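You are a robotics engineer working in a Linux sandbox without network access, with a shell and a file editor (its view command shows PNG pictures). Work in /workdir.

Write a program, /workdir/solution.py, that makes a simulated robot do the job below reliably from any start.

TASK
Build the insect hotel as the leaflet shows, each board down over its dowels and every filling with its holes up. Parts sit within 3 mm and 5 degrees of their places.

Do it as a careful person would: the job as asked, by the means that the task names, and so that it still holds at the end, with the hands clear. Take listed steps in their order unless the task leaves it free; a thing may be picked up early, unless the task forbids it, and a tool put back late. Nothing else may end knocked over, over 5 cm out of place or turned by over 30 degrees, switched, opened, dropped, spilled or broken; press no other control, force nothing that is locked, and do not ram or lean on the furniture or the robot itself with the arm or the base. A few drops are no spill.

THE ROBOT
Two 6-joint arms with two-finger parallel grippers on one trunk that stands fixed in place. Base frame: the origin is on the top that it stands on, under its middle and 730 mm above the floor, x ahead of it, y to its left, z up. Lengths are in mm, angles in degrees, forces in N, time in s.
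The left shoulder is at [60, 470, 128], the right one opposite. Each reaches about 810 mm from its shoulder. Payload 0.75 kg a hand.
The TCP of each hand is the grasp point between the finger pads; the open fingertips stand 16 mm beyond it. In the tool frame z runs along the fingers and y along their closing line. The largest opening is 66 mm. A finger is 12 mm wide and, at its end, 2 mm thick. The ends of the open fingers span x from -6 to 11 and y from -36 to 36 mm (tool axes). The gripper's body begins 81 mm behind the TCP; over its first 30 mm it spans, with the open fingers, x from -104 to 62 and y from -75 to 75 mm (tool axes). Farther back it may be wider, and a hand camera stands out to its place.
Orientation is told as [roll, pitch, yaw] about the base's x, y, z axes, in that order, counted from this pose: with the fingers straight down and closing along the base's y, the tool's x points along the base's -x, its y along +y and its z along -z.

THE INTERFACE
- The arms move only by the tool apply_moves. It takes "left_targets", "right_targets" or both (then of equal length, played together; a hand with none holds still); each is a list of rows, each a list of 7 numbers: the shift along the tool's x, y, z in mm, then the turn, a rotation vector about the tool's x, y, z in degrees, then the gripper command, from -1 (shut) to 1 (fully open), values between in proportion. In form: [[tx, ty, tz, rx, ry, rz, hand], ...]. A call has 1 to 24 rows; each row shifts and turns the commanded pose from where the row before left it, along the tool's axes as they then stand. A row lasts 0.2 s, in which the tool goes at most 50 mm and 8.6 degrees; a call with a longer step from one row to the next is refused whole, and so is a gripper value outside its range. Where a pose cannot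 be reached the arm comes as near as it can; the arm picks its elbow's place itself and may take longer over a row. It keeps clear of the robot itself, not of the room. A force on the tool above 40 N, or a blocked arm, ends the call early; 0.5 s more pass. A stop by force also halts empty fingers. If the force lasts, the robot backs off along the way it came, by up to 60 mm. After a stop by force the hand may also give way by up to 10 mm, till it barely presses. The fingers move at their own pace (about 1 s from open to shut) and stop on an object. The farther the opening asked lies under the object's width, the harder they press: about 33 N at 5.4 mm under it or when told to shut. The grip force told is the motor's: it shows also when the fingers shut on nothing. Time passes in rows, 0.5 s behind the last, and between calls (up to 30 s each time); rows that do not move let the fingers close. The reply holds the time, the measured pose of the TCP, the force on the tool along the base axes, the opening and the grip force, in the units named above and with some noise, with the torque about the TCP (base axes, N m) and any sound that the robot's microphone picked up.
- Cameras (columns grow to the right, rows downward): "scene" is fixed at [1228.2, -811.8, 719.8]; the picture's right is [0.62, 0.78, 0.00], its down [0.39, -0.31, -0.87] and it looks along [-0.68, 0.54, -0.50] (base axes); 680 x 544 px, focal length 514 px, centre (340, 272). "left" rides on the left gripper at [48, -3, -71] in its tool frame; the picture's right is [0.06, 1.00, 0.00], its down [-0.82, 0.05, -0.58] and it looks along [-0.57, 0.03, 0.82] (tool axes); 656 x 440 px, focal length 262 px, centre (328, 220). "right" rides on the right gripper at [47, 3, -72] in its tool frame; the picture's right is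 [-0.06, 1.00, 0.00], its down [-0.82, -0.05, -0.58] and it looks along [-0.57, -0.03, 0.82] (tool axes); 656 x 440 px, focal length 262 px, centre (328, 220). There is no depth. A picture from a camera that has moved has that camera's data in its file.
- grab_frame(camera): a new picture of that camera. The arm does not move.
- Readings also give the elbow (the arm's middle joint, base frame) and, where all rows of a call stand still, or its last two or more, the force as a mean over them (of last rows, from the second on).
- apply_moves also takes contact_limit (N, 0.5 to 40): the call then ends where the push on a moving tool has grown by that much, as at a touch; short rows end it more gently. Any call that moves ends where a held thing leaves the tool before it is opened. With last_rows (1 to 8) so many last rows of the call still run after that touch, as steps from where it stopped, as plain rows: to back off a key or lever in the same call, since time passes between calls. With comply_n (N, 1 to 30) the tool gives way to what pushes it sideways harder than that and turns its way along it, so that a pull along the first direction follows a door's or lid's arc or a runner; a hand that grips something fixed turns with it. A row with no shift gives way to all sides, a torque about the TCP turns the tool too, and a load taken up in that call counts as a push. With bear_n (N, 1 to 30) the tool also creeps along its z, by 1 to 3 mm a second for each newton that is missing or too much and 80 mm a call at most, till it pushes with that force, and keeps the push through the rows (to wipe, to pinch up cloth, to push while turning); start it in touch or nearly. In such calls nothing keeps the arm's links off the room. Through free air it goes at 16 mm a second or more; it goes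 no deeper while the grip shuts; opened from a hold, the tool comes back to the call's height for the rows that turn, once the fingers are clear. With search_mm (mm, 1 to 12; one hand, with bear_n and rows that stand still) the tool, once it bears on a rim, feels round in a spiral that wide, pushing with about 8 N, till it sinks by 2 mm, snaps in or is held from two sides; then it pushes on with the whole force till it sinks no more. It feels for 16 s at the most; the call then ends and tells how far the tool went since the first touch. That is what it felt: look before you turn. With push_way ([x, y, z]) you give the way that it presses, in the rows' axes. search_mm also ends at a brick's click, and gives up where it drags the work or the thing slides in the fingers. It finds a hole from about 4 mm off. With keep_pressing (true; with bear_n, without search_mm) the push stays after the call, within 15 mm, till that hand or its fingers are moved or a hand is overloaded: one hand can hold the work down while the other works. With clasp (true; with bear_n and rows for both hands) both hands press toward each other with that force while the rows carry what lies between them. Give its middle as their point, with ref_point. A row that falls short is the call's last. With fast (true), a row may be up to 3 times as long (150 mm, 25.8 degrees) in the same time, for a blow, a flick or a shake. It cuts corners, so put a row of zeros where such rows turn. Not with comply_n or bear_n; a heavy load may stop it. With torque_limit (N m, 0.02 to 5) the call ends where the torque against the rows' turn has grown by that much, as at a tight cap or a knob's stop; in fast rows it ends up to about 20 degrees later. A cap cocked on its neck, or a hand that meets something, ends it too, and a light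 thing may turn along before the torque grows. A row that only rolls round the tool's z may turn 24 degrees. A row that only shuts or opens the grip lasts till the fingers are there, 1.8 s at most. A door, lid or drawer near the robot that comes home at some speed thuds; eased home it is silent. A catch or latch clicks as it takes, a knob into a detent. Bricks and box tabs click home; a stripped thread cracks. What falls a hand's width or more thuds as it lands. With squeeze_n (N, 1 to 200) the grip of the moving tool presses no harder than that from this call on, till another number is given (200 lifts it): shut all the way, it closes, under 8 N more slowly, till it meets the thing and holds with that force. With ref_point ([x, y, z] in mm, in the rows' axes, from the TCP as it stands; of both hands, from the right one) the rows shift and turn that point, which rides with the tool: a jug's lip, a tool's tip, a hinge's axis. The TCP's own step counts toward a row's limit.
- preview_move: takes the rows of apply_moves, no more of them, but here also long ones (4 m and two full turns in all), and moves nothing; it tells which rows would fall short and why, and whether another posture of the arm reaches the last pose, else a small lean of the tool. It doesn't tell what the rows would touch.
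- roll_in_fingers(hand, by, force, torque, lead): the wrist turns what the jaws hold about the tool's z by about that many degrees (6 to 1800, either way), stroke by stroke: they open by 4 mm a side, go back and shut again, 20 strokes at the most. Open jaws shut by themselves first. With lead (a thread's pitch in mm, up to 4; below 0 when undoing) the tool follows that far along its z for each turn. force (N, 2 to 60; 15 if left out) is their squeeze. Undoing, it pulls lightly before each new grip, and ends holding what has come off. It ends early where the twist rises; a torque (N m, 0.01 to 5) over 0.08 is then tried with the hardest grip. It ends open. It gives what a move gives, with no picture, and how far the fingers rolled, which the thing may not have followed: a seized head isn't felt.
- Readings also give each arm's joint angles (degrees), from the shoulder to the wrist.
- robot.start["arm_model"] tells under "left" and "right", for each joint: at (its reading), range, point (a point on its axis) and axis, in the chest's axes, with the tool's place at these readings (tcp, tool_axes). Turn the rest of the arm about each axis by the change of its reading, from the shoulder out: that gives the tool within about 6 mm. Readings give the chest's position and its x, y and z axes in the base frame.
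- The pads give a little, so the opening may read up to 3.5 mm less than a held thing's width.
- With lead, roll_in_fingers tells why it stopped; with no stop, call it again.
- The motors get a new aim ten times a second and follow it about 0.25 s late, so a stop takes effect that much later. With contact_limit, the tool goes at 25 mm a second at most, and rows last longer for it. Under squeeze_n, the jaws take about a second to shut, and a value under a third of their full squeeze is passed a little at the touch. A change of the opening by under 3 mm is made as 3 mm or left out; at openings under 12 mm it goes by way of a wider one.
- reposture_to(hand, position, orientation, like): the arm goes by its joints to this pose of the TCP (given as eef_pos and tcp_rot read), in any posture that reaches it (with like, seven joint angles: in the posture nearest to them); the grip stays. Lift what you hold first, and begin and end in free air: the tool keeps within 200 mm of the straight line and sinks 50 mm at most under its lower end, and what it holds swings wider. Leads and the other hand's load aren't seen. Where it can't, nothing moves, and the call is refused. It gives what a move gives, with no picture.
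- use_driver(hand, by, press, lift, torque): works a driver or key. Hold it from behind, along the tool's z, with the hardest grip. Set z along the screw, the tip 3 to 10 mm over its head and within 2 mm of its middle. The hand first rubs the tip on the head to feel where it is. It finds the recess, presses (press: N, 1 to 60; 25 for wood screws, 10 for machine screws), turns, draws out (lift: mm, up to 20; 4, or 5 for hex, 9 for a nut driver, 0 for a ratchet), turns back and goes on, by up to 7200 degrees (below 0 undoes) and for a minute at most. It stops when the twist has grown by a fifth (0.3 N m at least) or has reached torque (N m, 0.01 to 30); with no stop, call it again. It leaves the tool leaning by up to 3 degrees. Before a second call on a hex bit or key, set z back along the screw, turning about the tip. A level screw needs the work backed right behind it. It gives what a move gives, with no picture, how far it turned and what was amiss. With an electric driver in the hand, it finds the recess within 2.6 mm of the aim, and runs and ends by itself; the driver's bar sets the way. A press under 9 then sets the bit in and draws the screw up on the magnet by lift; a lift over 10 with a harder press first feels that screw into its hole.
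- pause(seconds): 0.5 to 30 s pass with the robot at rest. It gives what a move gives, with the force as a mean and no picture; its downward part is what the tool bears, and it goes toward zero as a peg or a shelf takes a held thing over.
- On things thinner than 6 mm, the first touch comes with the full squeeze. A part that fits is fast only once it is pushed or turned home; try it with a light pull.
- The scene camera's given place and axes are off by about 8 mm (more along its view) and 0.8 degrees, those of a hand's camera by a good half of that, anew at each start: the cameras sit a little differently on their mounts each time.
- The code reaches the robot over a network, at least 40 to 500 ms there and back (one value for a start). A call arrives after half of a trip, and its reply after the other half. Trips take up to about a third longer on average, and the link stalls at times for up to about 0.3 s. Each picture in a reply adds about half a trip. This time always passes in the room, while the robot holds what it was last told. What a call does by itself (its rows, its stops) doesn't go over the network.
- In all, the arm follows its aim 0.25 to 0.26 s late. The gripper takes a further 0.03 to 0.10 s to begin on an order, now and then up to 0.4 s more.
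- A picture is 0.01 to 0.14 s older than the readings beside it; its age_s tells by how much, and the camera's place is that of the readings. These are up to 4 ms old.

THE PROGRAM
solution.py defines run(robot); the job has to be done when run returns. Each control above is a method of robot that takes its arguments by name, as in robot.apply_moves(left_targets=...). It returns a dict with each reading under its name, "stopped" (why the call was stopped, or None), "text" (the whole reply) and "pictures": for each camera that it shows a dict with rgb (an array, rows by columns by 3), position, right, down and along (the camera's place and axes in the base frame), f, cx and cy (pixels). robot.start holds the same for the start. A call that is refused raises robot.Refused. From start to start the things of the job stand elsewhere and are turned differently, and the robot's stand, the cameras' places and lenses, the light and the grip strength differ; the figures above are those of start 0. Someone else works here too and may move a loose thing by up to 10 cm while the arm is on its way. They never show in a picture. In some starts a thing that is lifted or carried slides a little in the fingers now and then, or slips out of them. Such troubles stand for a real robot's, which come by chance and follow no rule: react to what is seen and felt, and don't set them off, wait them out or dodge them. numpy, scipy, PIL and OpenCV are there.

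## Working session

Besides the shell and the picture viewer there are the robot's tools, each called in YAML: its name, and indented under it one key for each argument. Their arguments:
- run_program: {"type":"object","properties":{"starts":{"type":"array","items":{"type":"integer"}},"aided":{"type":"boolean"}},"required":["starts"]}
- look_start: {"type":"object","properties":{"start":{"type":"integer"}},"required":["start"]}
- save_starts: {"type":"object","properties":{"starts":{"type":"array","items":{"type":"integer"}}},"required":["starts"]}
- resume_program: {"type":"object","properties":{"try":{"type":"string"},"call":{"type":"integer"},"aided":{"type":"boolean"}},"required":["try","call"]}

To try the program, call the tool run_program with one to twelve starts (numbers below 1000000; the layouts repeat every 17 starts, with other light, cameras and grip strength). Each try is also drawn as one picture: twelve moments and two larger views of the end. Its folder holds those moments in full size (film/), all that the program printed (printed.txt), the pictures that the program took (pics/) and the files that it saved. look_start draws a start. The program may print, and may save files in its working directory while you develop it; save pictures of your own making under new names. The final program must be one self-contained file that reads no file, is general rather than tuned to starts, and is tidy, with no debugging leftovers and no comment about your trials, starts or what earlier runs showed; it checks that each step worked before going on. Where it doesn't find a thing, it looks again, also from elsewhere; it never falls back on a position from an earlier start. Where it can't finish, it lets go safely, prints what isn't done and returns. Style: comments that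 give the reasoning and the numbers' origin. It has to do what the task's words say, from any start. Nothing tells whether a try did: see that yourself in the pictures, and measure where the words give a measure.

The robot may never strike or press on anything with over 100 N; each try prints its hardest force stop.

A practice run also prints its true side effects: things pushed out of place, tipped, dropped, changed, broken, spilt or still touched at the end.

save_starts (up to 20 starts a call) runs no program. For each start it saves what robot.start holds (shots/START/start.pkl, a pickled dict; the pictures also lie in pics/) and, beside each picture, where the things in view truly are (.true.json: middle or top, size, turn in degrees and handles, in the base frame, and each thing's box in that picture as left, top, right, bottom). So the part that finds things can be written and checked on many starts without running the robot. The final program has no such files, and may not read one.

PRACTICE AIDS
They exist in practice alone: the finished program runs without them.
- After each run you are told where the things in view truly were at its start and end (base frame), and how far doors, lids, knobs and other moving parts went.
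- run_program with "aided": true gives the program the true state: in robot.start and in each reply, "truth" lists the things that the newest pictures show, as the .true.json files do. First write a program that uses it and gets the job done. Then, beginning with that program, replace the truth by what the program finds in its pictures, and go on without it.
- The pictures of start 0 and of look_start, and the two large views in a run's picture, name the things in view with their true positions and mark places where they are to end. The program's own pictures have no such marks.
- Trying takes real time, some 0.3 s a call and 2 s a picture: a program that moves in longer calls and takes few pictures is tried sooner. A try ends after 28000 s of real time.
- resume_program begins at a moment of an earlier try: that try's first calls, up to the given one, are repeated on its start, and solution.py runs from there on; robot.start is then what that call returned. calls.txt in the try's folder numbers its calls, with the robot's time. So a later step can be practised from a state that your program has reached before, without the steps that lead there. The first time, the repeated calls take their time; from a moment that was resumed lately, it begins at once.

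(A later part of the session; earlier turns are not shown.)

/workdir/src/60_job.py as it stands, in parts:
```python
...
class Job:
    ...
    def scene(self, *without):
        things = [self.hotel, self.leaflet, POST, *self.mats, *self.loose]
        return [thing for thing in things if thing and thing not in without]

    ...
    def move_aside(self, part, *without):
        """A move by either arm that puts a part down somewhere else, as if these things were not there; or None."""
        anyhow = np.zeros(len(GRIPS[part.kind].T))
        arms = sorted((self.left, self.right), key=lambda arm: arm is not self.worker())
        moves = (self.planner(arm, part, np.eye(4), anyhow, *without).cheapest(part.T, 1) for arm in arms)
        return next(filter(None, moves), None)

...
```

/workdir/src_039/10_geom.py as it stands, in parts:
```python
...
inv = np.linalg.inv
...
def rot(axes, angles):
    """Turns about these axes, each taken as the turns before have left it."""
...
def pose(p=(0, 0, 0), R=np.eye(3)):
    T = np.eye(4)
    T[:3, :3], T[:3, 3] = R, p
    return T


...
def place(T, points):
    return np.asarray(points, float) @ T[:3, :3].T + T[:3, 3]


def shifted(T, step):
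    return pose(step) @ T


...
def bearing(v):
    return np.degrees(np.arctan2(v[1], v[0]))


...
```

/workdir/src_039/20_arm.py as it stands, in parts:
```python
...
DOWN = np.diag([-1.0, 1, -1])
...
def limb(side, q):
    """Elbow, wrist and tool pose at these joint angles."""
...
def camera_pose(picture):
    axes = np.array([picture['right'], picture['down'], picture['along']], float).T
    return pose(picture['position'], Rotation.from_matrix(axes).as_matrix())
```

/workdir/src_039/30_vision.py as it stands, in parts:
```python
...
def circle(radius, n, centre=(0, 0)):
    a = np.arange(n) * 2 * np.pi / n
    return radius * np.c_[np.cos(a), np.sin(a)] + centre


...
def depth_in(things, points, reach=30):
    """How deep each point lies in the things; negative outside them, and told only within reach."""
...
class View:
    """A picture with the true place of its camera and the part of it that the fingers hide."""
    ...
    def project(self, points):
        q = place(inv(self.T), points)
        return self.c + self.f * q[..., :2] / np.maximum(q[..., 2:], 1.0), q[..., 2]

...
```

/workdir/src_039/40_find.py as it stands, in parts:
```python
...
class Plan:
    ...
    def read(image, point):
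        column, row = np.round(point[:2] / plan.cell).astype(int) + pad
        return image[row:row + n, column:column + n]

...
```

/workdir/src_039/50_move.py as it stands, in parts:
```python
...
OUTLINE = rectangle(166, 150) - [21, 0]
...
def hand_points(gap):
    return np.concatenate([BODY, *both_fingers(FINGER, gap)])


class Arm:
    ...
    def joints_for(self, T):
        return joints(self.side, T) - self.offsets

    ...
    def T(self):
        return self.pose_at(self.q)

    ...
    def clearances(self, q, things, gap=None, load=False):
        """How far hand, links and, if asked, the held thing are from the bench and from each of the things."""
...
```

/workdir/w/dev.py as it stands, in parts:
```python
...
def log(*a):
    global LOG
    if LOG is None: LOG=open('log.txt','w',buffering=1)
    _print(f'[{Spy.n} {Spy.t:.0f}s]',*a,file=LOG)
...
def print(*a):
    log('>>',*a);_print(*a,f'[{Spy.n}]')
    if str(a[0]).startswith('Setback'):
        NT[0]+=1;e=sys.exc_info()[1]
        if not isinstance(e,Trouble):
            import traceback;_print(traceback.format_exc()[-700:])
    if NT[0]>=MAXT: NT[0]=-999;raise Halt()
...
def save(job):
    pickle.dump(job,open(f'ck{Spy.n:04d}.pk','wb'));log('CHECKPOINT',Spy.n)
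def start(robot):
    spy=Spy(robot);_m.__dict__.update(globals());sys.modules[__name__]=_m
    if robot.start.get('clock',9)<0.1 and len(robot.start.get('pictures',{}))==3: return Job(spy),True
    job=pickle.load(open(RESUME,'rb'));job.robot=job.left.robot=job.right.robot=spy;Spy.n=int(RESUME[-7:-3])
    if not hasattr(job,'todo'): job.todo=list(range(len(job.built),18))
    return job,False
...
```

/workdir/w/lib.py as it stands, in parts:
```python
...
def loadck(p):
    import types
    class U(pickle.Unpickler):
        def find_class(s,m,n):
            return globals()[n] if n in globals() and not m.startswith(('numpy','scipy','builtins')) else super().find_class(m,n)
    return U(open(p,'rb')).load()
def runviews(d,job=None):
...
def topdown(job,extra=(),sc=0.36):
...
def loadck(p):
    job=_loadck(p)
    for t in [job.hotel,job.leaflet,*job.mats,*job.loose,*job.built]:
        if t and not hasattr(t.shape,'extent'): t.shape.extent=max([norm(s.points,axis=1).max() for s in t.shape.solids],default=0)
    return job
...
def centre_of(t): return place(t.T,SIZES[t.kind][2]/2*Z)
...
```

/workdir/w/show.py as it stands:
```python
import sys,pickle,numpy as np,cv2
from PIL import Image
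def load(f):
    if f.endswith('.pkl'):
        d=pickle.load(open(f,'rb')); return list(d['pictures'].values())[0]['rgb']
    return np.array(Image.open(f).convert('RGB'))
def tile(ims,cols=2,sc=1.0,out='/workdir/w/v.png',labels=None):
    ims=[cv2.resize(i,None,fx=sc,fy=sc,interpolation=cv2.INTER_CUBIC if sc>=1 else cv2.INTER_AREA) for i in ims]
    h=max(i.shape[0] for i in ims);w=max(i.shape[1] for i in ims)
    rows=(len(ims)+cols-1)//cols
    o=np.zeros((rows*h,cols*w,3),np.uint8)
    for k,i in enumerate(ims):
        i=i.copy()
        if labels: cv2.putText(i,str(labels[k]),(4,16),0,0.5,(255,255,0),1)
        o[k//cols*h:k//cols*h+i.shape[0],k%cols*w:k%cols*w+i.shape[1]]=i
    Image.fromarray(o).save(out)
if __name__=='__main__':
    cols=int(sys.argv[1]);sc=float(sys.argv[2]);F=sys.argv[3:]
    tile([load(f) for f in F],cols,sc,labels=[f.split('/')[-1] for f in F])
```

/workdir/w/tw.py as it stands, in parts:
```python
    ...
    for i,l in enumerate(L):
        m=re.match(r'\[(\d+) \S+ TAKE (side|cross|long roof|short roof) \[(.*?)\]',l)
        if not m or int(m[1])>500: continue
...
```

```bash
cd /workdir; cat > /tmp/s.py <<'EOF'
import re,glob,numpy as np
for f in sorted(glob.glob('/workdir/runs/03[489]_start*/log.txt')+glob.glob('/workdir/runs/042_start*/log.txt')):
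    L=open(f).read().split('\n');n=0
    for i,l in enumerate(L):
        m=re.match(r'\[(\d+) \S+ . settle \d+ \[(.*?)\] err \[(.*?)\].* F \[(.*?)\] op (\S+)',l)
        if m:
            n+=1;e=np.array(m[3].split(),float);F=np.array(m[4].split(),float)
            if e[2]>4.5: print(f.split('/')[-2],m[1],m[2],e[:3],F,m[5])
EOF
python3 /tmp/s.py; ls runs/042_start343/ov | grep -E "^09(64|66|75|77)"; python3 w/show.py 2 1 runs/042_start343/ov/0964_7.jpg runs/042_start343/ov/0966_8.jpg runs/042_start343/ov/0975_9.jpg runs/042_start343/ov/0977_0.jpg
```

```text
034_start34 2322 652. 378.  55. [ 3.7  0.3 10.6] [ 8.1 -0.3 17.9] 23.0
034_start34 2323 651. 378.  54. [ 2.2 -0.   9.7] [ 7.7 -0.8 21.1] 23.0
034_start34 2324 651. 377.  54. [ 2.3 -0.4 10. ] [ 6.6 -0.9 22.6] 23.0
034_start38 392 489. -93.  96. [2.5 3.8 4.8] [2.1 1.6 2. ] 11.0
034_start38 858  410. -106.   76. [-0.1 -0.4  5. ] [-0.4 -0.3  8.1] 0.0
034_start46 397  627. -226.   70. [0.7 0.4 4.7] [1.6 0.2 1.6] 46.6
034_start46 556  653. -390.  104. [ 0.7 -0.2  5.4] [14.8 -0.6  1.1] 47.1
034_start46 614 186.  49. 287. [-0.9  0.9  6.4] [ 0.  -7.8  2.7] 42.9
034_start46 747 669. 256. 102. [ 1.7 -1.5 19.9] [ 1.  -1.3  2.7] 66.0
034_start46 2337 586.  46.  46. [ 0.1 -1.3  4.8] [0.7 3.1 5.5] 0.0
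034_start48 163 524. -69.  84. [0.4 2.5 4.6] [1.8 1.5 2.5] 10.8
034_start48 242  653. -323.  104. [-1.  -0.7 15.1] [3.8 0.  2.9] 23.0
034_start48 243  654. -323.   96. [-0.7 -0.2  6.7] [ 0.2 -0.7  1.7] 23.0
034_start48 343  581. -177.   70. [ 0.3 -2.2  5.7] [ 2.  -0.3  2.5] 47.0
034_start48 548  618. -331.  107. [ 1.6 -0.  11. ] [-0.7  0.4  2.1] 46.5
034_start48 549  617. -332.  101. [ 0.6 -0.8  4.6] [ 0.1 -0.7  2.2] 46.5
034_start48 573 409.  62. 147. [1.2 0.2 5.2] [ 7.3 13.7  2.4] 11.0
034_start49 229  653. -347.   93. [-0.7 -0.7  6. ] [ 1.7  0.2 -3. ] 22.9
038_start204 200  664. -344.   95. [1.7 2.1 5.9] [10.2  0.2  1.5] 22.6
038_start205 247  527. -136.   91. [0.4 2.5 4.6] [-1.2  1.6  3.6] 10.8
038_start205 741 541. 293.  57. [-0.5  1.2  5.1] [ 1.7 -2.   2.1] 41.6
038_start208 951 454. -91. 153. [ 2.1  0.7 17.9] [-2.   3.1  0.7] 55.1
038_start213 89 599. -79.  98. [1.  0.  7.3] [ 3.1  2.  -0.9] 23.4
038_start215 164 442.  -0.  88. [ 0.8 -0.1  7.3] [ 0.2 -1.5  1.4] 11.0
038_start216 174  691. -379.  112. [-0.2  0.9 24.3] [-3.2  0.  -2.8] 22.7
038_start216 175  693. -380.   95. [ 1.7 -0.6  7. ] [-5.2  0.  -3.4] 22.7
038_start216 176  692. -379.   94. [0.8 0.8 5.9] [-5.5 -0.2 -3.3] 22.7
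038_start219 203  653. -345.   95. [-0.5  1.5  8.6] [-6.8 -2.6 -0.1] 22.8
039_start223 781 710. 227.  88. [-1.   1.   6.7] [1.5 0.6 2.9] 66.0
039_start223 782 713. 226.  88. [ 1.5 -0.2  6.4] [1.1 0.5 3. ] 66.0
039_start227 216  697. -391.   92. [-0.7  1.6  4.6] [15.   0.1 -0.3] 23.4
039_start227 609 701. 137.  86. [ 1.6 -0.9  5.4] [-0.7  0.9  2.3] 65.7
039_start227 1039 447. -80. 105. [ 0.7 -3.5  4.7] [11.6  8.   1.7] 23.1
039_start232 475 338.  47.  88. [1.  2.5 6.6] [1.3 2.  2.7] 10.8
039_start232 1075 418.  20. 105. [ 0.2 -0.3  6.6] [ 1.3 -3.3 13.7] 0.0
039_start232 1076 417.  20. 105. [-0.3 -1.3  6.6] [ 1.4 -1.2 16.8] 0.0
039_start235 531  617. -334.   78. [ 0.8 -0.1  5.3] [1.3 0.3 2. ] 47.0
039_start235 746 554. 255.  61. [2.2 0.7 6.9] [ 7.1  0.3 10.9] 41.2
039_start235 747 551. 252.  60. [-0.1 -2.3  6.5] [ 2.9 -0.8 15.3] 41.0
039_start237 367 385. -91.  42. [3.  0.4 5.3] [ 1.9  0.3 12.4] 66.1
039_start237 368 385. -90.  43. [2.9 1.1 5.6] [ 2.6 -0.5 13.9] 66.1
039_start237 899 478.   2. 121. [ 0.5 -1.9  9.6] [ 10.8 -11.2   1.9] 41.6
039_start237 1739 495.   2.  83. [ 2.2 -1.2  5.3] [ 1.4 -1.7  7.6] 41.6
039_start237 1740 494.   4.  82. [1.8 0.4 4.8] [-0.2 -2.3  7.8] 41.3
042_start343 967 431. 196.  65. [ 1.8 -0.1  9.7] [ 0.5 -2.1 17.9] 41.7
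042_start343 968 432. 194.  65. [ 2.2 -1.6 10.1] [-9.2 11.1 17.9] 41.7
042_start343 969 432. 194.  65. [ 2.1 -1.9  9.7] [-3.6  4.8 24.9] 41.7
042_start344 881 395. -99.  77. [-0.5 -1.9  4.8] [ 4.8 -5.5 10.5] 0.0
042_start346 568 547. -72. 105. [-0.2  3.2  5. ] [12.2  6.8  2. ] 23.5
042_start349 441  627. -306.   37. [ 1.7 -1.4  9.9] [-7.4 -3.2 10. ] 65.9
042_start349 442  626. -305.   37. [ 1.5 -0.   9.2] [ 1.9  0.1 16.9] 65.9
042_start351 771 390. 224.  44. [ 4.1 -0.8  8.5] [ 1.1 -0.1 19.3] 24.8
042_start351 772 390. 223.  43. [ 3.9 -1.5  8.2] [ 3.8 -1.3 27.8] 24.8
042_start354 309  580. -171.   93. [-0.5  0.2  4.6] [-0.4 -0.1 -2.4] 46.9
042_start354 780 657. 458.  94. [-0.5 -2.5  6.2] [10.7 -0.3 -0.4] 66.0
0964_7.jpg
0966_8.jpg
0975_9.jpg
0977_0.jpg
```

View /workdir/w/v.png

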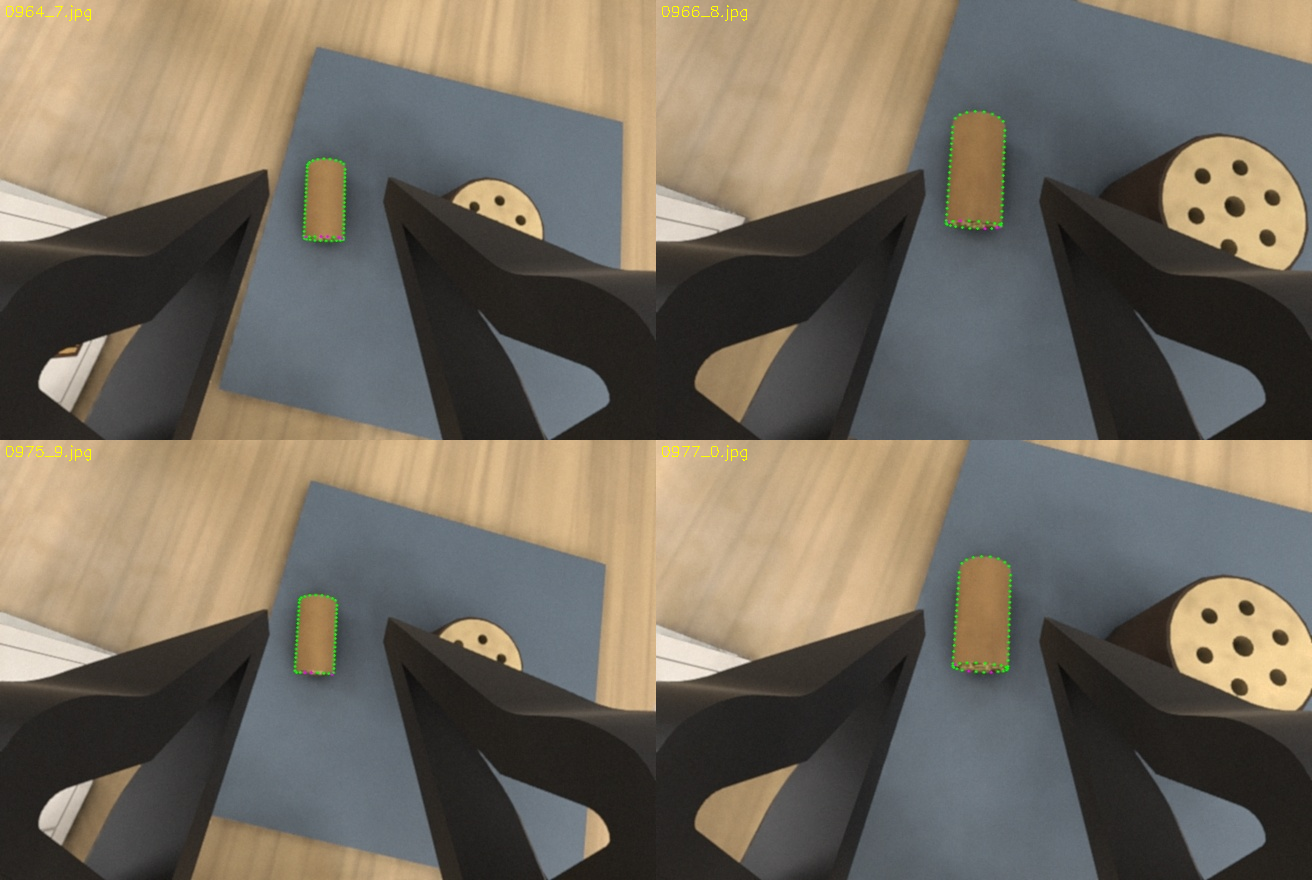

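```bash
cd /workdir; export OMP_NUM_THREADS=1 OPENBLAS_NUM_THREADS=1; ls runs/042_start343/ck09[6-9]*.pk runs/042_start343/ck10*.pk; cat > /tmp/s.py <<'EOF'
exec(open('/workdir/w/lib.py').read())
d='/workdir/runs/042_start343/'
j=loadck(d+'ck0970.pk');a=j.left
print(a.T[:3,3],a.q)
for t,c in zip(['bench']+[t.kind for t in j.scene()],a.clearances(a.q,j.scene())): print(t,round(c,1))
P=place(a.T,hand_points(41.7));dp=depth_in([j.hotel],P);k=dp.argmax();print(hand_points(41.7)[k],P[k],place(inv(j.hotel.T),P[k]))
for c in sorted(glob.glob(d+'ck*.pk'))[-9:]:
    h=loadck(c).hotel;print(c[-9:],h.T[:3,3],round(bearing(h.T[:,0]),1))
print(limb('left',a.q+a.offsets)[:2])
im=topdown(j,[(P[::5],(255,0,0))],0.8);Image.fromarray(im).save('/workdir/w/v.png')
EOF
python3 /tmp/s.py;  sed -n '/^\[76[0-9] /,/^\[783 /p' runs/042_start351/log.txt | cut -c1-200 | head -40
```

```text
runs/042_start343/ck0962.pk
runs/042_start343/ck0970.pk
runs/042_start343/ck1000.pk
runs/042_start343/ck1030.pk
runs/042_start343/ck1044.pk
runs/042_start343/ck1045.pk
runs/042_start343/ck1046.pk
[433.38 192.85  60.62] [-46.52  53.17  47.39  26.8  113.4   37.29]
bench 46.6
hotel 5.4
leaflet 29.7
None 30.0
mat 30.0
mat 30.0
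log 28.9
reeds 15.1
[-104.     17.65 -111.  ] [479.24  47.22  72.26] [ 76.84 -48.06  72.42]
ck0917.pk [461.02 -41.67  -0.03] 110.4
ck0940.pk [461.02 -41.67  -0.03] 110.4
ck0962.pk [461.02 -41.67  -0.03] 110.4
ck0970.pk [461.02 -41.67  -0.03] 110.4
ck1000.pk [463.36 -43.55   0.47] 109.9
ck1030.pk [464.14 -44.21   0.5 ] 110.0
ck1044.pk [463.7  -43.57  -0.05] 109.8
ck1045.pk [463.7  -43.57  -0.05] 109.8
ck1046.pk [463.7  -43.57  -0.05] 109.8
(array([250.3 , 271.73, 262.43]), array([454.52,  58.96, 207.4 ]))
[760 1286s] l travel 2 [368. 226.  83.] err [ 2.  -1.   1.   0.  -0.3 -0.1] dq [ 10  20 -35  26   5   1] F [-4.1  3.3  0.8] op 65.7 
[761 1286s] fit 0761_7 reeds [ 0.4  0.3 -0.1  1.8 -0.6 -1.4] 48 0.77
[762 1289s] l settle 4 [364. 228.  70.] err [-2.1  1.8 -0.4 -0.1  0.2  0. ] dq [ -6 -39  52  -8 -10 -11] F [ 1.6 -0.5  2.4] op 65.7 
[763 1291s] l settle 4 [366. 226.  70.] err [-0.3 -0.5 -0.5 -0.   0.1  0.2] dq [-15  16 -11 -24  18  -6] F [ 0.1 -0.9  3. ] op 65.7 
[764 1293s] l slide 5 [367. 228.  37.] err [ 1.1  1.   0.3  0.4 -0.1  0.2] dq [  8   7 -13 -38  31  57] F [-0.4 -1.7  2.9] op 65.7 
[765 1295s] l settle 4 [367. 227.  37.] err [ 0.8  0.5  0.1  0.1 -0.2  0.3] dq [ -2  14 -10  -9  35  -5] F [ 0.3 -0.7  2.1] op 65.7 
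[766 1297s] l grip 0 24.8
[767 1300s] l rise 7 [368. 229. 130.] err [ 0.2  0.6  4.  -0.5 -0.1  0. ] dq [ 23 -69  -8 -69 -15  69] F [ 0.  -0.1 -4.3] op 24.8 
[767 1300s] SETDOWN [400. 225.  13.] [-1.  0.  0.] way [-0.6  0.  -0.8]
[768 1305s] l travel 14 [386. 224.  85.] err [-1.2 -1.4 -4.9  0.1  1.  -0.1] dq [-13  91 -23 -31  25   3] F [-7.8  4.4 -0.8] op 24.8 
[769 1305s] fit 0769_8 reeds [-0.1 -0.1 -1.1  0.9  0.1 -0.1] 33 1.0
[770 1307s] l slide 4 [391. 225.  44.] err [ 4.4 -0.4  6.5 -0.4 -1.5 -0.2] dq [  6 -82 -51  41 -17  13] F [ 0.3 -1.  16.3] op 24.8 
[771 1309s] l settle 4 [390. 224.  44.] err [ 4.1 -0.8  8.5 -0.8 -1.4 -0.1] dq [  13 -105  -47   11   -3   29] F [ 1.1 -0.1 19.3] op 24.8 
[772 1311s] l settle 4 [390. 223.  43.] err [ 3.9 -1.5  8.2 -0.7 -1.6  0.1] dq [   5 -114  -30    7  -33    0] F [ 3.8 -1.3 27.8] op 24.8 
[773 1312s] l sink 32 False [ 0.9 -0.8 -1.7 -0.2 -0.4  0.1] F [ 2.  -3.1 32.7]
[775 1314s] l grip 34.8 34.7
[776 1316s] l rise 6 [411. 222. 100.] err [ -5.5  -1.  -18.4   1.4   3.5   0.2] dq [-22 249  56 -70  58 -69] F [-10.8   4.5   0. ] op 34.7 
[776 1316s] CHECKPOINT 776
[776 1316s] TAKE reeds [400. 225.  35.] [-1.  0.  0.] grip 1556 [-0.  -2.7 40. ] way [ 0.8  0.  -0.6] skew 0 fam 8
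[778 1325s] l travel 31 [313. 225. 117.] err [-0.9 -0.  -2.9  0.9 -0.7 -0.7] dq [-50  52  58 142  18 -89] F [ 0.2 -0.1  2.5] op 65.7 
[779 1325s] fit 0779_9 reeds [  0.7 -21.4  -6.    3.3  -0.2   0.5] 63 0.92
[779 1325s] >> Setback with 16 parts built in: the reeds needs another grip
[779 1325s] CHECKPOINT 779
[780 1327s] l rise 5 [312. 231. 198.] err [-1.2  3.9  7.6 -0.9 -0.5  0.7] dq [ -14 -137   -1  -13   87  -21] F [ 0.9 -0.5 -4.5] op 65.7 
[781 1332s] l travel 21 [325.  49. 197.] err [ 2.3 -1.3 -8.   0.9  0.9  0.1] dq [ 27 145 -86 -33  65  11] F [-6.4  7.7 -3.7] op 65.7 
[782 1332s] TAKE reeds [406.  224.3  13.5] [-1.   0.  -0.1] grip 1522 [-0.  -2.3 24.3] way [ 0.7 -0.  -0.7] skew 0 fam -1
[783 1343s] l travel 21 [341. 223. 107.] err [ 0.8 -2.1  4.3 -1.  -0.9 -0.8] dq [  2 -74  36 124 -91 -73] F [ 2.7 -4.9 -1.2] op 41.9 
```

View /workdir/w/v.png

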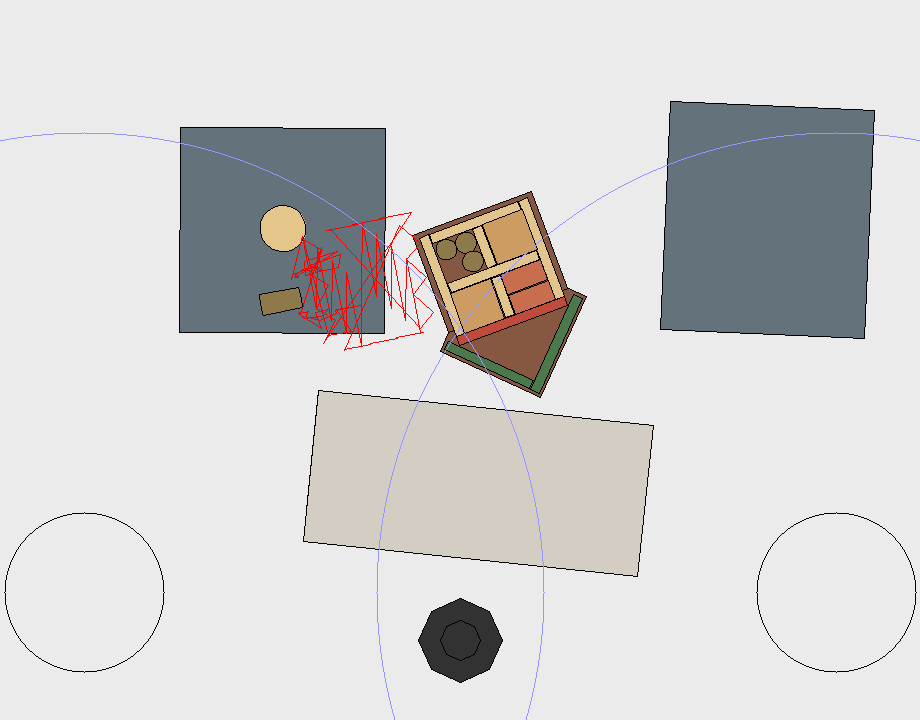

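```bash
cd /workdir; export OMP_NUM_THREADS=1 OPENBLAS_NUM_THREADS=1; cat > /tmp/s.py <<'EOF'
exec(open('/workdir/w/lib.py').read())
d='/workdir/runs/042_start351/'
j=loadck(d+'ck0776.pk');a=j.left
S={r[0]:r for r in pickle.load(open(d+'shots.pk','rb'))}
T=S[769][4].copy();T[:3,3]=(390,224,44);q=a.joints_for(T)
print(T,q)
for t,c in zip(['bench']+[t.kind for t in j.scene()],a.clearances(q,j.scene(),25)): print(t,round(c,1))
for t in j.loose: print(t.kind,t.T[:3,3],place(inv(T),centre_of(t)))
P=place(T,hand_points(25))
im=topdown(j,[(P[::5],(255,0,0))],0.6)
V=runviews(d);v=np.clip(V[769].rgb,0,255).astype('u1')
W=np.full((max(im.shape[0],440),im.shape[1]+656,3),255,'u1');W[:im.shape[0],:im.shape[1]]=im;W[:440,im.shape[1]:]=v
Image.fromarray(W).save('/workdir/w/v.png')
EOF
python3 /tmp/s.py
```

```text
[[ -0.76   0.    -0.66 390.  ]
 [  0.     1.     0.   224.  ]
 [  0.66   0.    -0.76  44.  ]
 [  0.     0.     0.     1.  ]] [-28.75  42.65  69.92 -15.69 105.36 -26.11]
bench 30.4
hotel 30.0
leaflet 30.0
None 30.0
mat 30.0
mat 27.3
log 7.9
reeds -1.2
log [576.85 210.78   8.34] [-148.    -12.57 -114.22]
reeds [400.   225.    34.97] [ 5.42  0.93 16.65]
```

View /workdir/w/v.png

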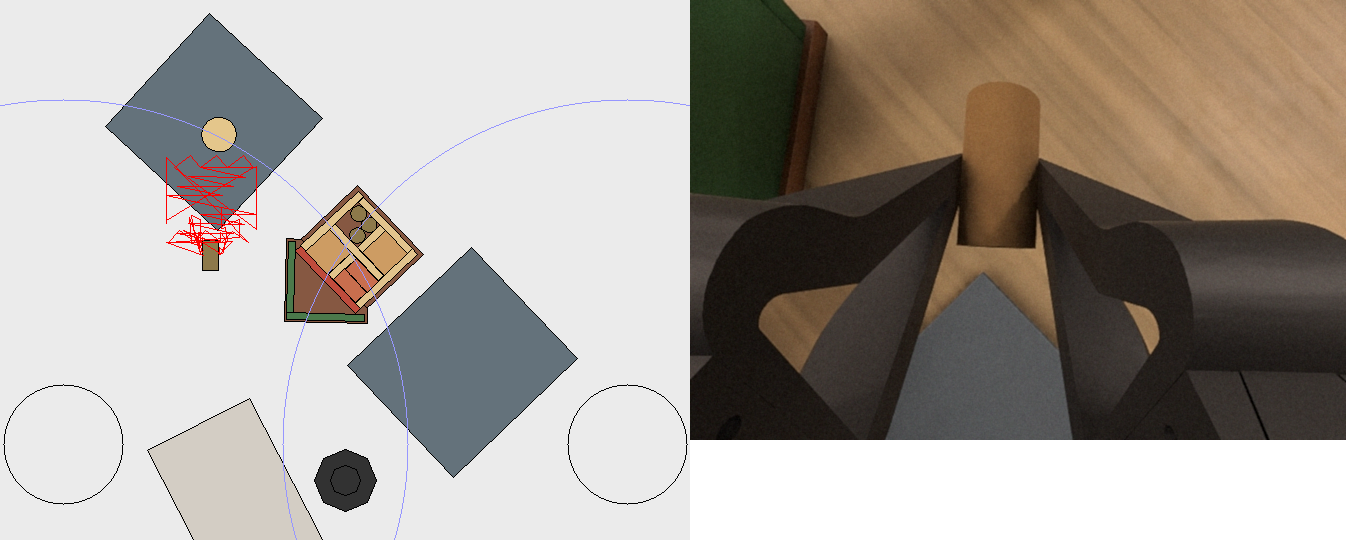

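```bash
cd /workdir; export OMP_NUM_THREADS=1 OPENBLAS_NUM_THREADS=1; cat > /tmp/s.py <<'EOF'
exec(open('/workdir/w/lib.py').read())
ims=[]
for s in (0,1,2,3,4,6):
    st=pickle.load(open(f'/workdir/shots/{s}/start.pkl','rb'));pic=st['pictures']['scene']
    v=View(pic,camera_pose(pic));R=rot('ZYX',st['right_tcp_rot'][::-1])@DOWN;T=pose(st['right_eef_pos'],R)
    c=v.project(place(T,np.array([[-20,0,-90.]])))[0][0];x0,y0=int(c[0]-70),int(c[1]-70)
    im=np.pad(pic['rgb'],((100,100),(100,100),(0,0)))[y0+100:y0+240,x0+100:x0+240]
    im=cv2.resize((255*(im/255.)**0.55).astype('u1'),None,fx=3,fy=3,interpolation=cv2.INTER_CUBIC)
    for z in (-81,-111):
        uv=(v.project(place(T,np.c_[OUTLINE,[z]*4]))[0]-(x0,y0)+.5)*3
        cv2.polylines(im,[uv.round().astype('i4')],True,(255,0,0) if z==-81 else (0,255,0),1)
    uv=(v.project(place(T,np.array([[-104,0,-111.],[0,0,0]])))[0]-(x0,y0)+.5)*3
    for u in uv: cv2.circle(im,tuple(u.round().astype(int)),3,(0,0,255),-1)
    ims.append(im)
Image.fromarray(np.vstack([np.hstack(ims[:3]),np.hstack(ims[3:])])).save('/workdir/w/v.png')
EOF
python3 /tmp/s.py
```

```text
(no output)
```

View /workdir/w/v.png

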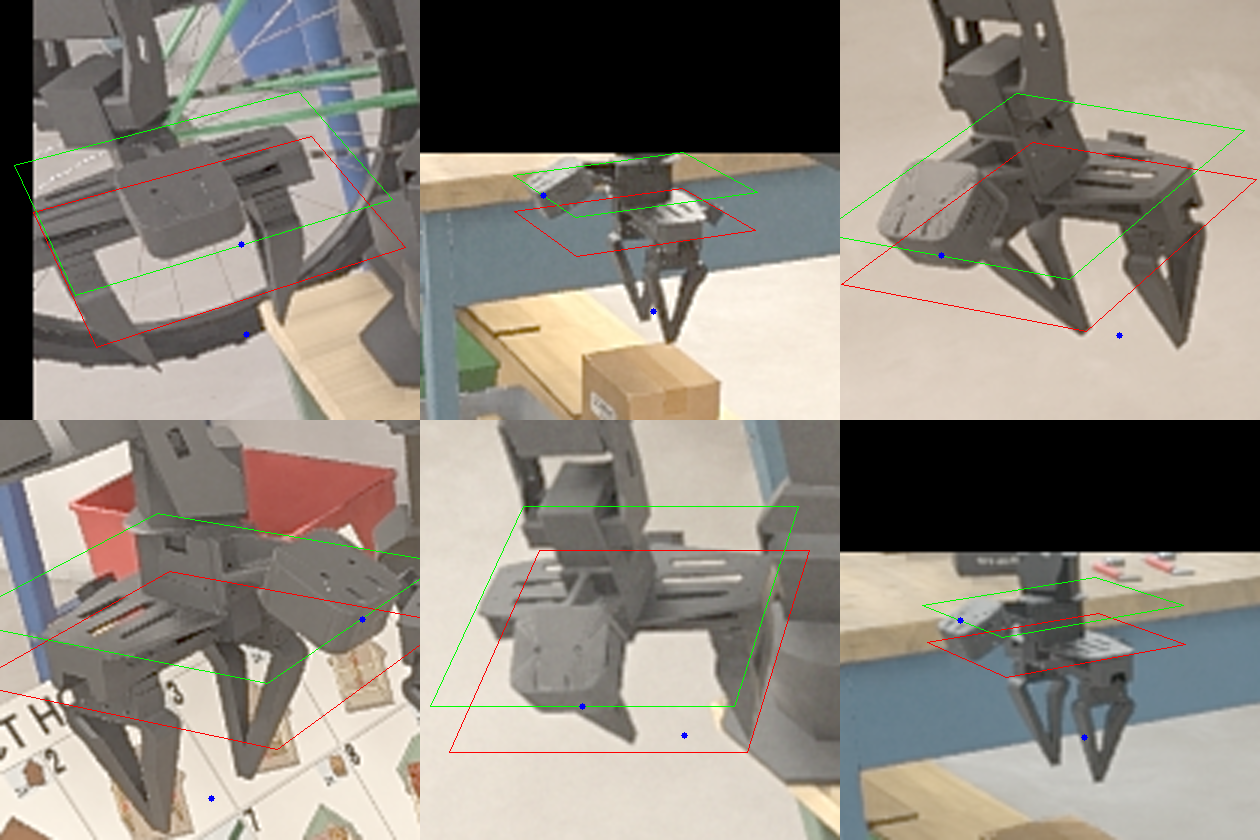

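```bash
cd /workdir; export OMP_NUM_THREADS=1 OPENBLAS_NUM_THREADS=1; grep -E "TAKE|SET|SEARCH|BELIEF|>>|STEP|TEXT| poke " runs/042_start349/log.txt | sed -n '/^\[41[0-9] /,/^\[64[0-9] /p' | cut -c1-220 | head -60; ls runs/042_start349/ck0[4-6]*.pk | tr '\n' ' '; cat > /tmp/s.py <<'EOF'
exec(open('/workdir/w/lib.py').read())
d='/workdir/runs/042_start349/'
V=runviews(d);ns=[n for n in V if 410<=n<=580];print(ns)
pick=[ns[i] for i in np.linspace(0,len(ns)-1,12).astype(int)];print(pick)
ims=[cv2.putText(cv2.resize(np.clip(V[n].rgb,0,255).astype('u1'),None,fx=.5,fy=.5),str(n),(4,14),0,.5,(255,255,0)) for n in pick]
Image.fromarray(np.vstack([np.hstack(ims[i:i+4]) for i in (0,4,8)])).save('/workdir/w/v.png')
EOF
python3 /tmp/s.py
```

```text
[415 831s] >> Setback with 8 parts built in: the short roof does not show where it was
[430 864s] SEARCHED 418 [ 667.7 -343.4    6.7] {}
[430 864s] BELIEF [('brick', [432.0, 262.0, 29.0], 14), ('reeds', [403.0, 301.0, 12.0], 90), ('short roof', [628.0, -347.0, 13.0], 90)]
[430 864s] TAKE short roof [ 595.6 -348.8   13.3] [1.  0.1 0. ] grip 701 [38.8 -3.  32. ] way [ 0.  0. -1.] skew 0 fam -1
[442 895s] >> Setback with 8 parts built in: a finger came down on something at the short roof
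[445 902s] >> STIR short roof
[454 930s] r poke 11 [ 581. -367.   38.] err [-2.2 -2.2  1.7 -0.3  0.4  0.2] dq [-13 -32  21 -18  57 -28] F [10.1  3.8  3.6] op 0.0 
[468 956s] SEARCHED 456 [ 595.2 -347.8   14.1] {}
[468 956s] BELIEF [('brick', [432.0, 262.0, 29.0], 14), ('reeds', [403.0, 301.0, 12.0], 90), ('short roof', [580.0, -368.0, 13.0], 90)]
[468 956s] >> STIR short roof
[476 983s] r poke 11 [ 535. -345.   37.] err [-2.1  3.2  1.6  0.5  0.4 -0. ] dq [ 19 -20   3  62  39  -4] F [9.5 1.3 1.8] op 0.0 
[490 1008s] SEARCHED 478 [ 548.  -369.7   13.4] {}
[490 1008s] BELIEF [('brick', [432.0, 262.0, 29.0], 14), ('reeds', [403.0, 301.0, 12.0], 90), ('short roof', [533.0, -346.0, 13.0], 90)]
[490 1008s] >> STIR short roof
[498 1041s] r poke 11 [ 485. -341.   37.] err [-1.4  3.6  1.6  0.4  0.3 -0.5] dq [ 28 -11 -15  54  40  54] F [7.8 1.7 1.7] op 0.0 
[516 1088s] SEARCHED 500 [ 500.8 -346.9   13.6] {}
[516 1088s] BELIEF [('brick', [432.0, 262.0, 29.0], 14), ('reeds', [403.0, 301.0, 12.0], 90), ('short roof', [484.0, -343.0, 13.0], 90)]
[516 1088s] >> STIR short roof
[523 1112s] r poke 11 [ 487. -396.   37.] err [-0.2 -4.6  1.5 -0.4 -0.1  0.2] dq [-42 -31  18 -43  11 -37] F [6.  2.4 2.1] op 0.0 
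[537 1138s] SEARCHED 525 [ 453.2 -352.8   13.6] {}
[537 1138s] BELIEF [('brick', [432.0, 262.0, 29.0], 14), ('reeds', [403.0, 301.0, 12.0], 90), ('short roof', [485.0, -377.0, 14.0], 90)]
[537 1138s] >> STIR short roof
[545 1167s] r poke 11 [ 450. -337.   37.] err [-2.4  3.7  2.1  0.3 -0.1  0.5] dq [ 47 -50  34  29  -4 -19] F [7.6 1.3 1.4] op 0.0 
[559 1193s] SEARCHED 547 [ 515.2 -366.1   13.2] {}
[559 1193s] BELIEF [('brick', [432.0, 262.0, 29.0], 14), ('reeds', [403.0, 301.0, 12.0], 90), ('short roof', [450.0, -340.0, 13.0], 91)]
[559 1193s] TAKE short roof [ 480.5 -329.3   13.5] [-0.9 -0.3 -0. ] grip 561 [ 0.  3. 32.] way [ 0.  0. -1.] skew 5 fam -1
[569 1222s] >> Setback with 8 parts built in: a finger came down on something at the short roof
[572 1229s] TAKE short roof [ 479.9 -329.1   13.5] [-0.9 -0.3 -0. ] grip 638 [37.9  2.2 32. ] way [ 0.1 -0.3 -0.9] skew -5 fam -1
[584 1259s] SETDOWN [ 521.  -402.7   67.8] [-0.5  0.9  0. ] way [ 0.8  0.5 -0.3]
[597 1284s] TAKE short roof [ 521.  -402.7   65.7] [-0.5  0.9  0. ] grip 478 [37.1 -0.  49. ] way [ 0.5 -0.8 -0.4] skew 0 fam 16
[643 1372s] STEP clear_leaflet 9
runs/042_start349/ck0409.pk runs/042_start349/ck0415.pk runs/042_start349/ck0430.pk runs/042_start349/ck0442.pk runs/042_start349/ck0468.pk runs/042_start349/ck0490.pk runs/042_start349/ck0516.pk runs/042_start349/ck0537.pk runs/042_start349/ck0559.pk runs/042_start349/ck0569.pk runs/042_start349/ck0597.pk runs/042_start349/ck0643.pk runs/042_start349/ck0662.pk runs/042_start349/ck0693.pk [411, 413, 415, 418, 420, 422, 424, 426, 428, 430, 432, 434, 445, 447, 449, 458, 460, 462, 464, 466, 468, 470, 472, 480, 482, 484, 486, 488, 490, 492, 494, 502, 504, 506, 508, 510, 512, 514, 516, 518, 520, 527, 529, 531, 533, 535, 537, 539, 541, 549, 551, 553, 555, 557, 559, 561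, 563, 572, 574, 576]
[411, 422, 432, 460, 470, 486, 504, 514, 529, 541, 557, 576]
```

View /workdir/w/v.png

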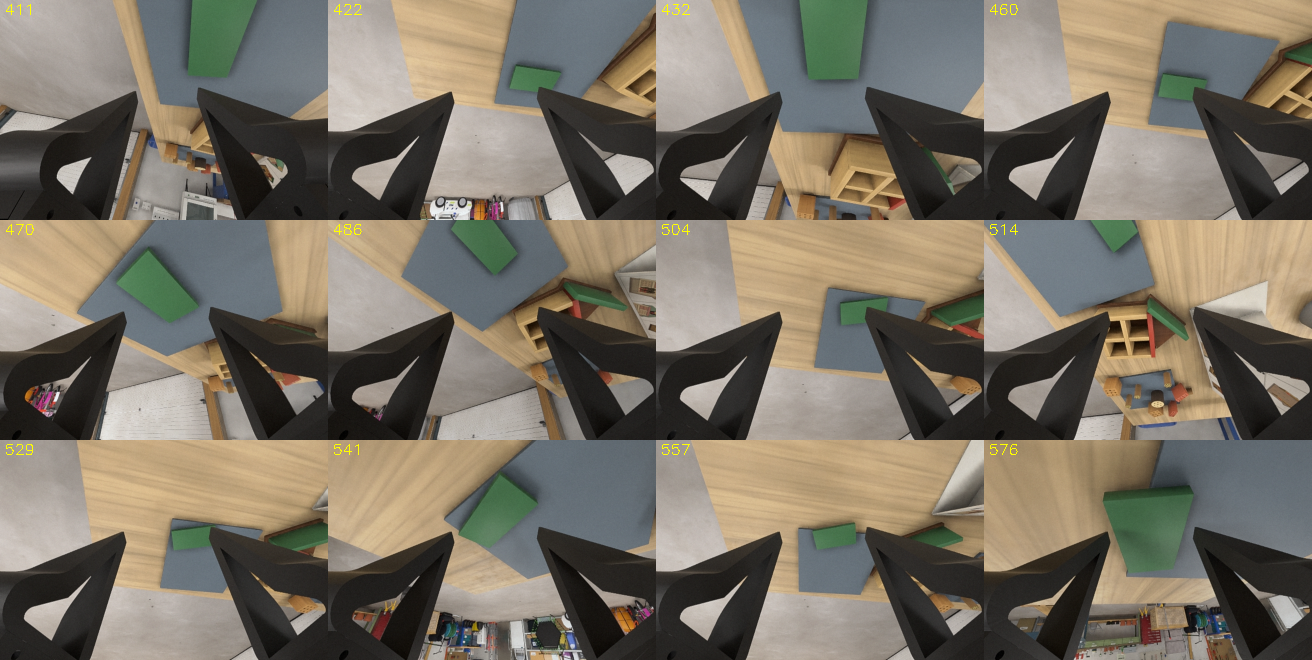

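```bash
cd /workdir; export OMP_NUM_THREADS=1 OPENBLAS_NUM_THREADS=1; grep -E "TAKE" runs/042_start349/log.txt | head -9 | cut -c1-170; cat > /tmp/s.py <<'EOF'
exec(open('/workdir/w/lib.py').read())
d='/workdir/runs/042_start349/'
V=runviews(d);L=open(d+'log.txt').read()
takes=[int(n) for n in re.findall(r'\[(\d+) \S+ TAKE',L)][:9]
pick=[min(n for n in V if n>t) for t in takes]
ims=[cv2.putText(cv2.resize(np.clip(V[n].rgb,0,255).astype('u1'),None,fx=.6,fy=.6),str(n),(4,14),0,.5,(255,255,0)) for n in pick]
Image.fromarray(np.vstack([np.hstack(ims[i:i+3]) for i in (0,3,6)])).save('/workdir/w/v.png')
for c in (442,468,490,516,537):
    j=loadck(d+f'ck{c:04d}.pk');p=[p for p in j.loose if p.kind=='short roof'][0];T0=p.T.copy()
    for dz in (0,2):
        p.T=shifted(T0,dz*Z);m=j.move_aside(p)
        print(c,dz,place(p.T,p.shape.solids[0].points)[:,2].min().round(1),m and (round(m.cost),m.grip,m.skew))
EOF
python3 /tmp/s.py
```

```text
[80 191s] TAKE side [ 626.1 -346.7    6.9] [-0.  0.  1.] grip 228 [-32.4   0.   40. ] way [-0.   0.3 -0.9] skew 0 fam 12
[111 253s] TAKE side [ 457.5 -357.6    9.3] [-0. -0.  1.] grip 486 [39. -0. 40.] way [ 0.  -0.6 -0.8] skew 0 fam 24
[157 338s] TAKE cross [ 541.7 -353.     7.5] [ 0. -0.  1.] grip 483 [30.7 -0.  40. ] way [ 0.  -0.6 -0.8] skew 0 fam 21
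[195 410s] TAKE cross [ 709.1 -341.1    6.7] [0. 0. 1.] grip 230 [-29.7   0.   46. ] way [-0.   0.3 -0.9] skew 21 fam 14
[236 485s] TAKE divider [ 525.3 -220.9    9. ] [-0. -0.  1.] grip 93 [ 0.  0. 40.] way [-0.   0.6 -0.8] skew 0 fam 21
[276 566s] TAKE divider [ 635.  -214.1    9.1] [-0. -0.  1.] grip 93 [ 0.  0. 40.] way [-0.   0.6 -0.8] skew 5 fam 21
[323 657s] TAKE ceiling [ 583.8 -351.3    6.4] [0. 0. 1.] grip 228 [-38.7   0.   40. ] way [-0.   0.3 -0.9] skew 0 fam 12
[365 732s] TAKE long roof [ 498.5 -353.4    5.2] [-0.  0.  1.] grip 225 [-31.1   0.   49. ] way [-0.   0.3 -1. ] skew 0 fam 9
[409 816s] TAKE short roof [ 667.7 -343.4    6.7] [0. 0. 1.] grip 228 [-25.4   0.   49. ] way [-0.   0.3 -0.9] skew 10 fam 12
442 0 7.0 None
442 2 9.0 (1125, np.int64(492), np.int64(0))
468 0 6.9 None
468 2 8.9 (1156, np.int64(696), np.int64(0))
490 0 7.2 None
490 2 9.2 None
516 0 7.0 None
516 2 9.0 None
537 0 7.0 None
537 2 9.0 (1138, np.int64(630), np.int64(0))
```

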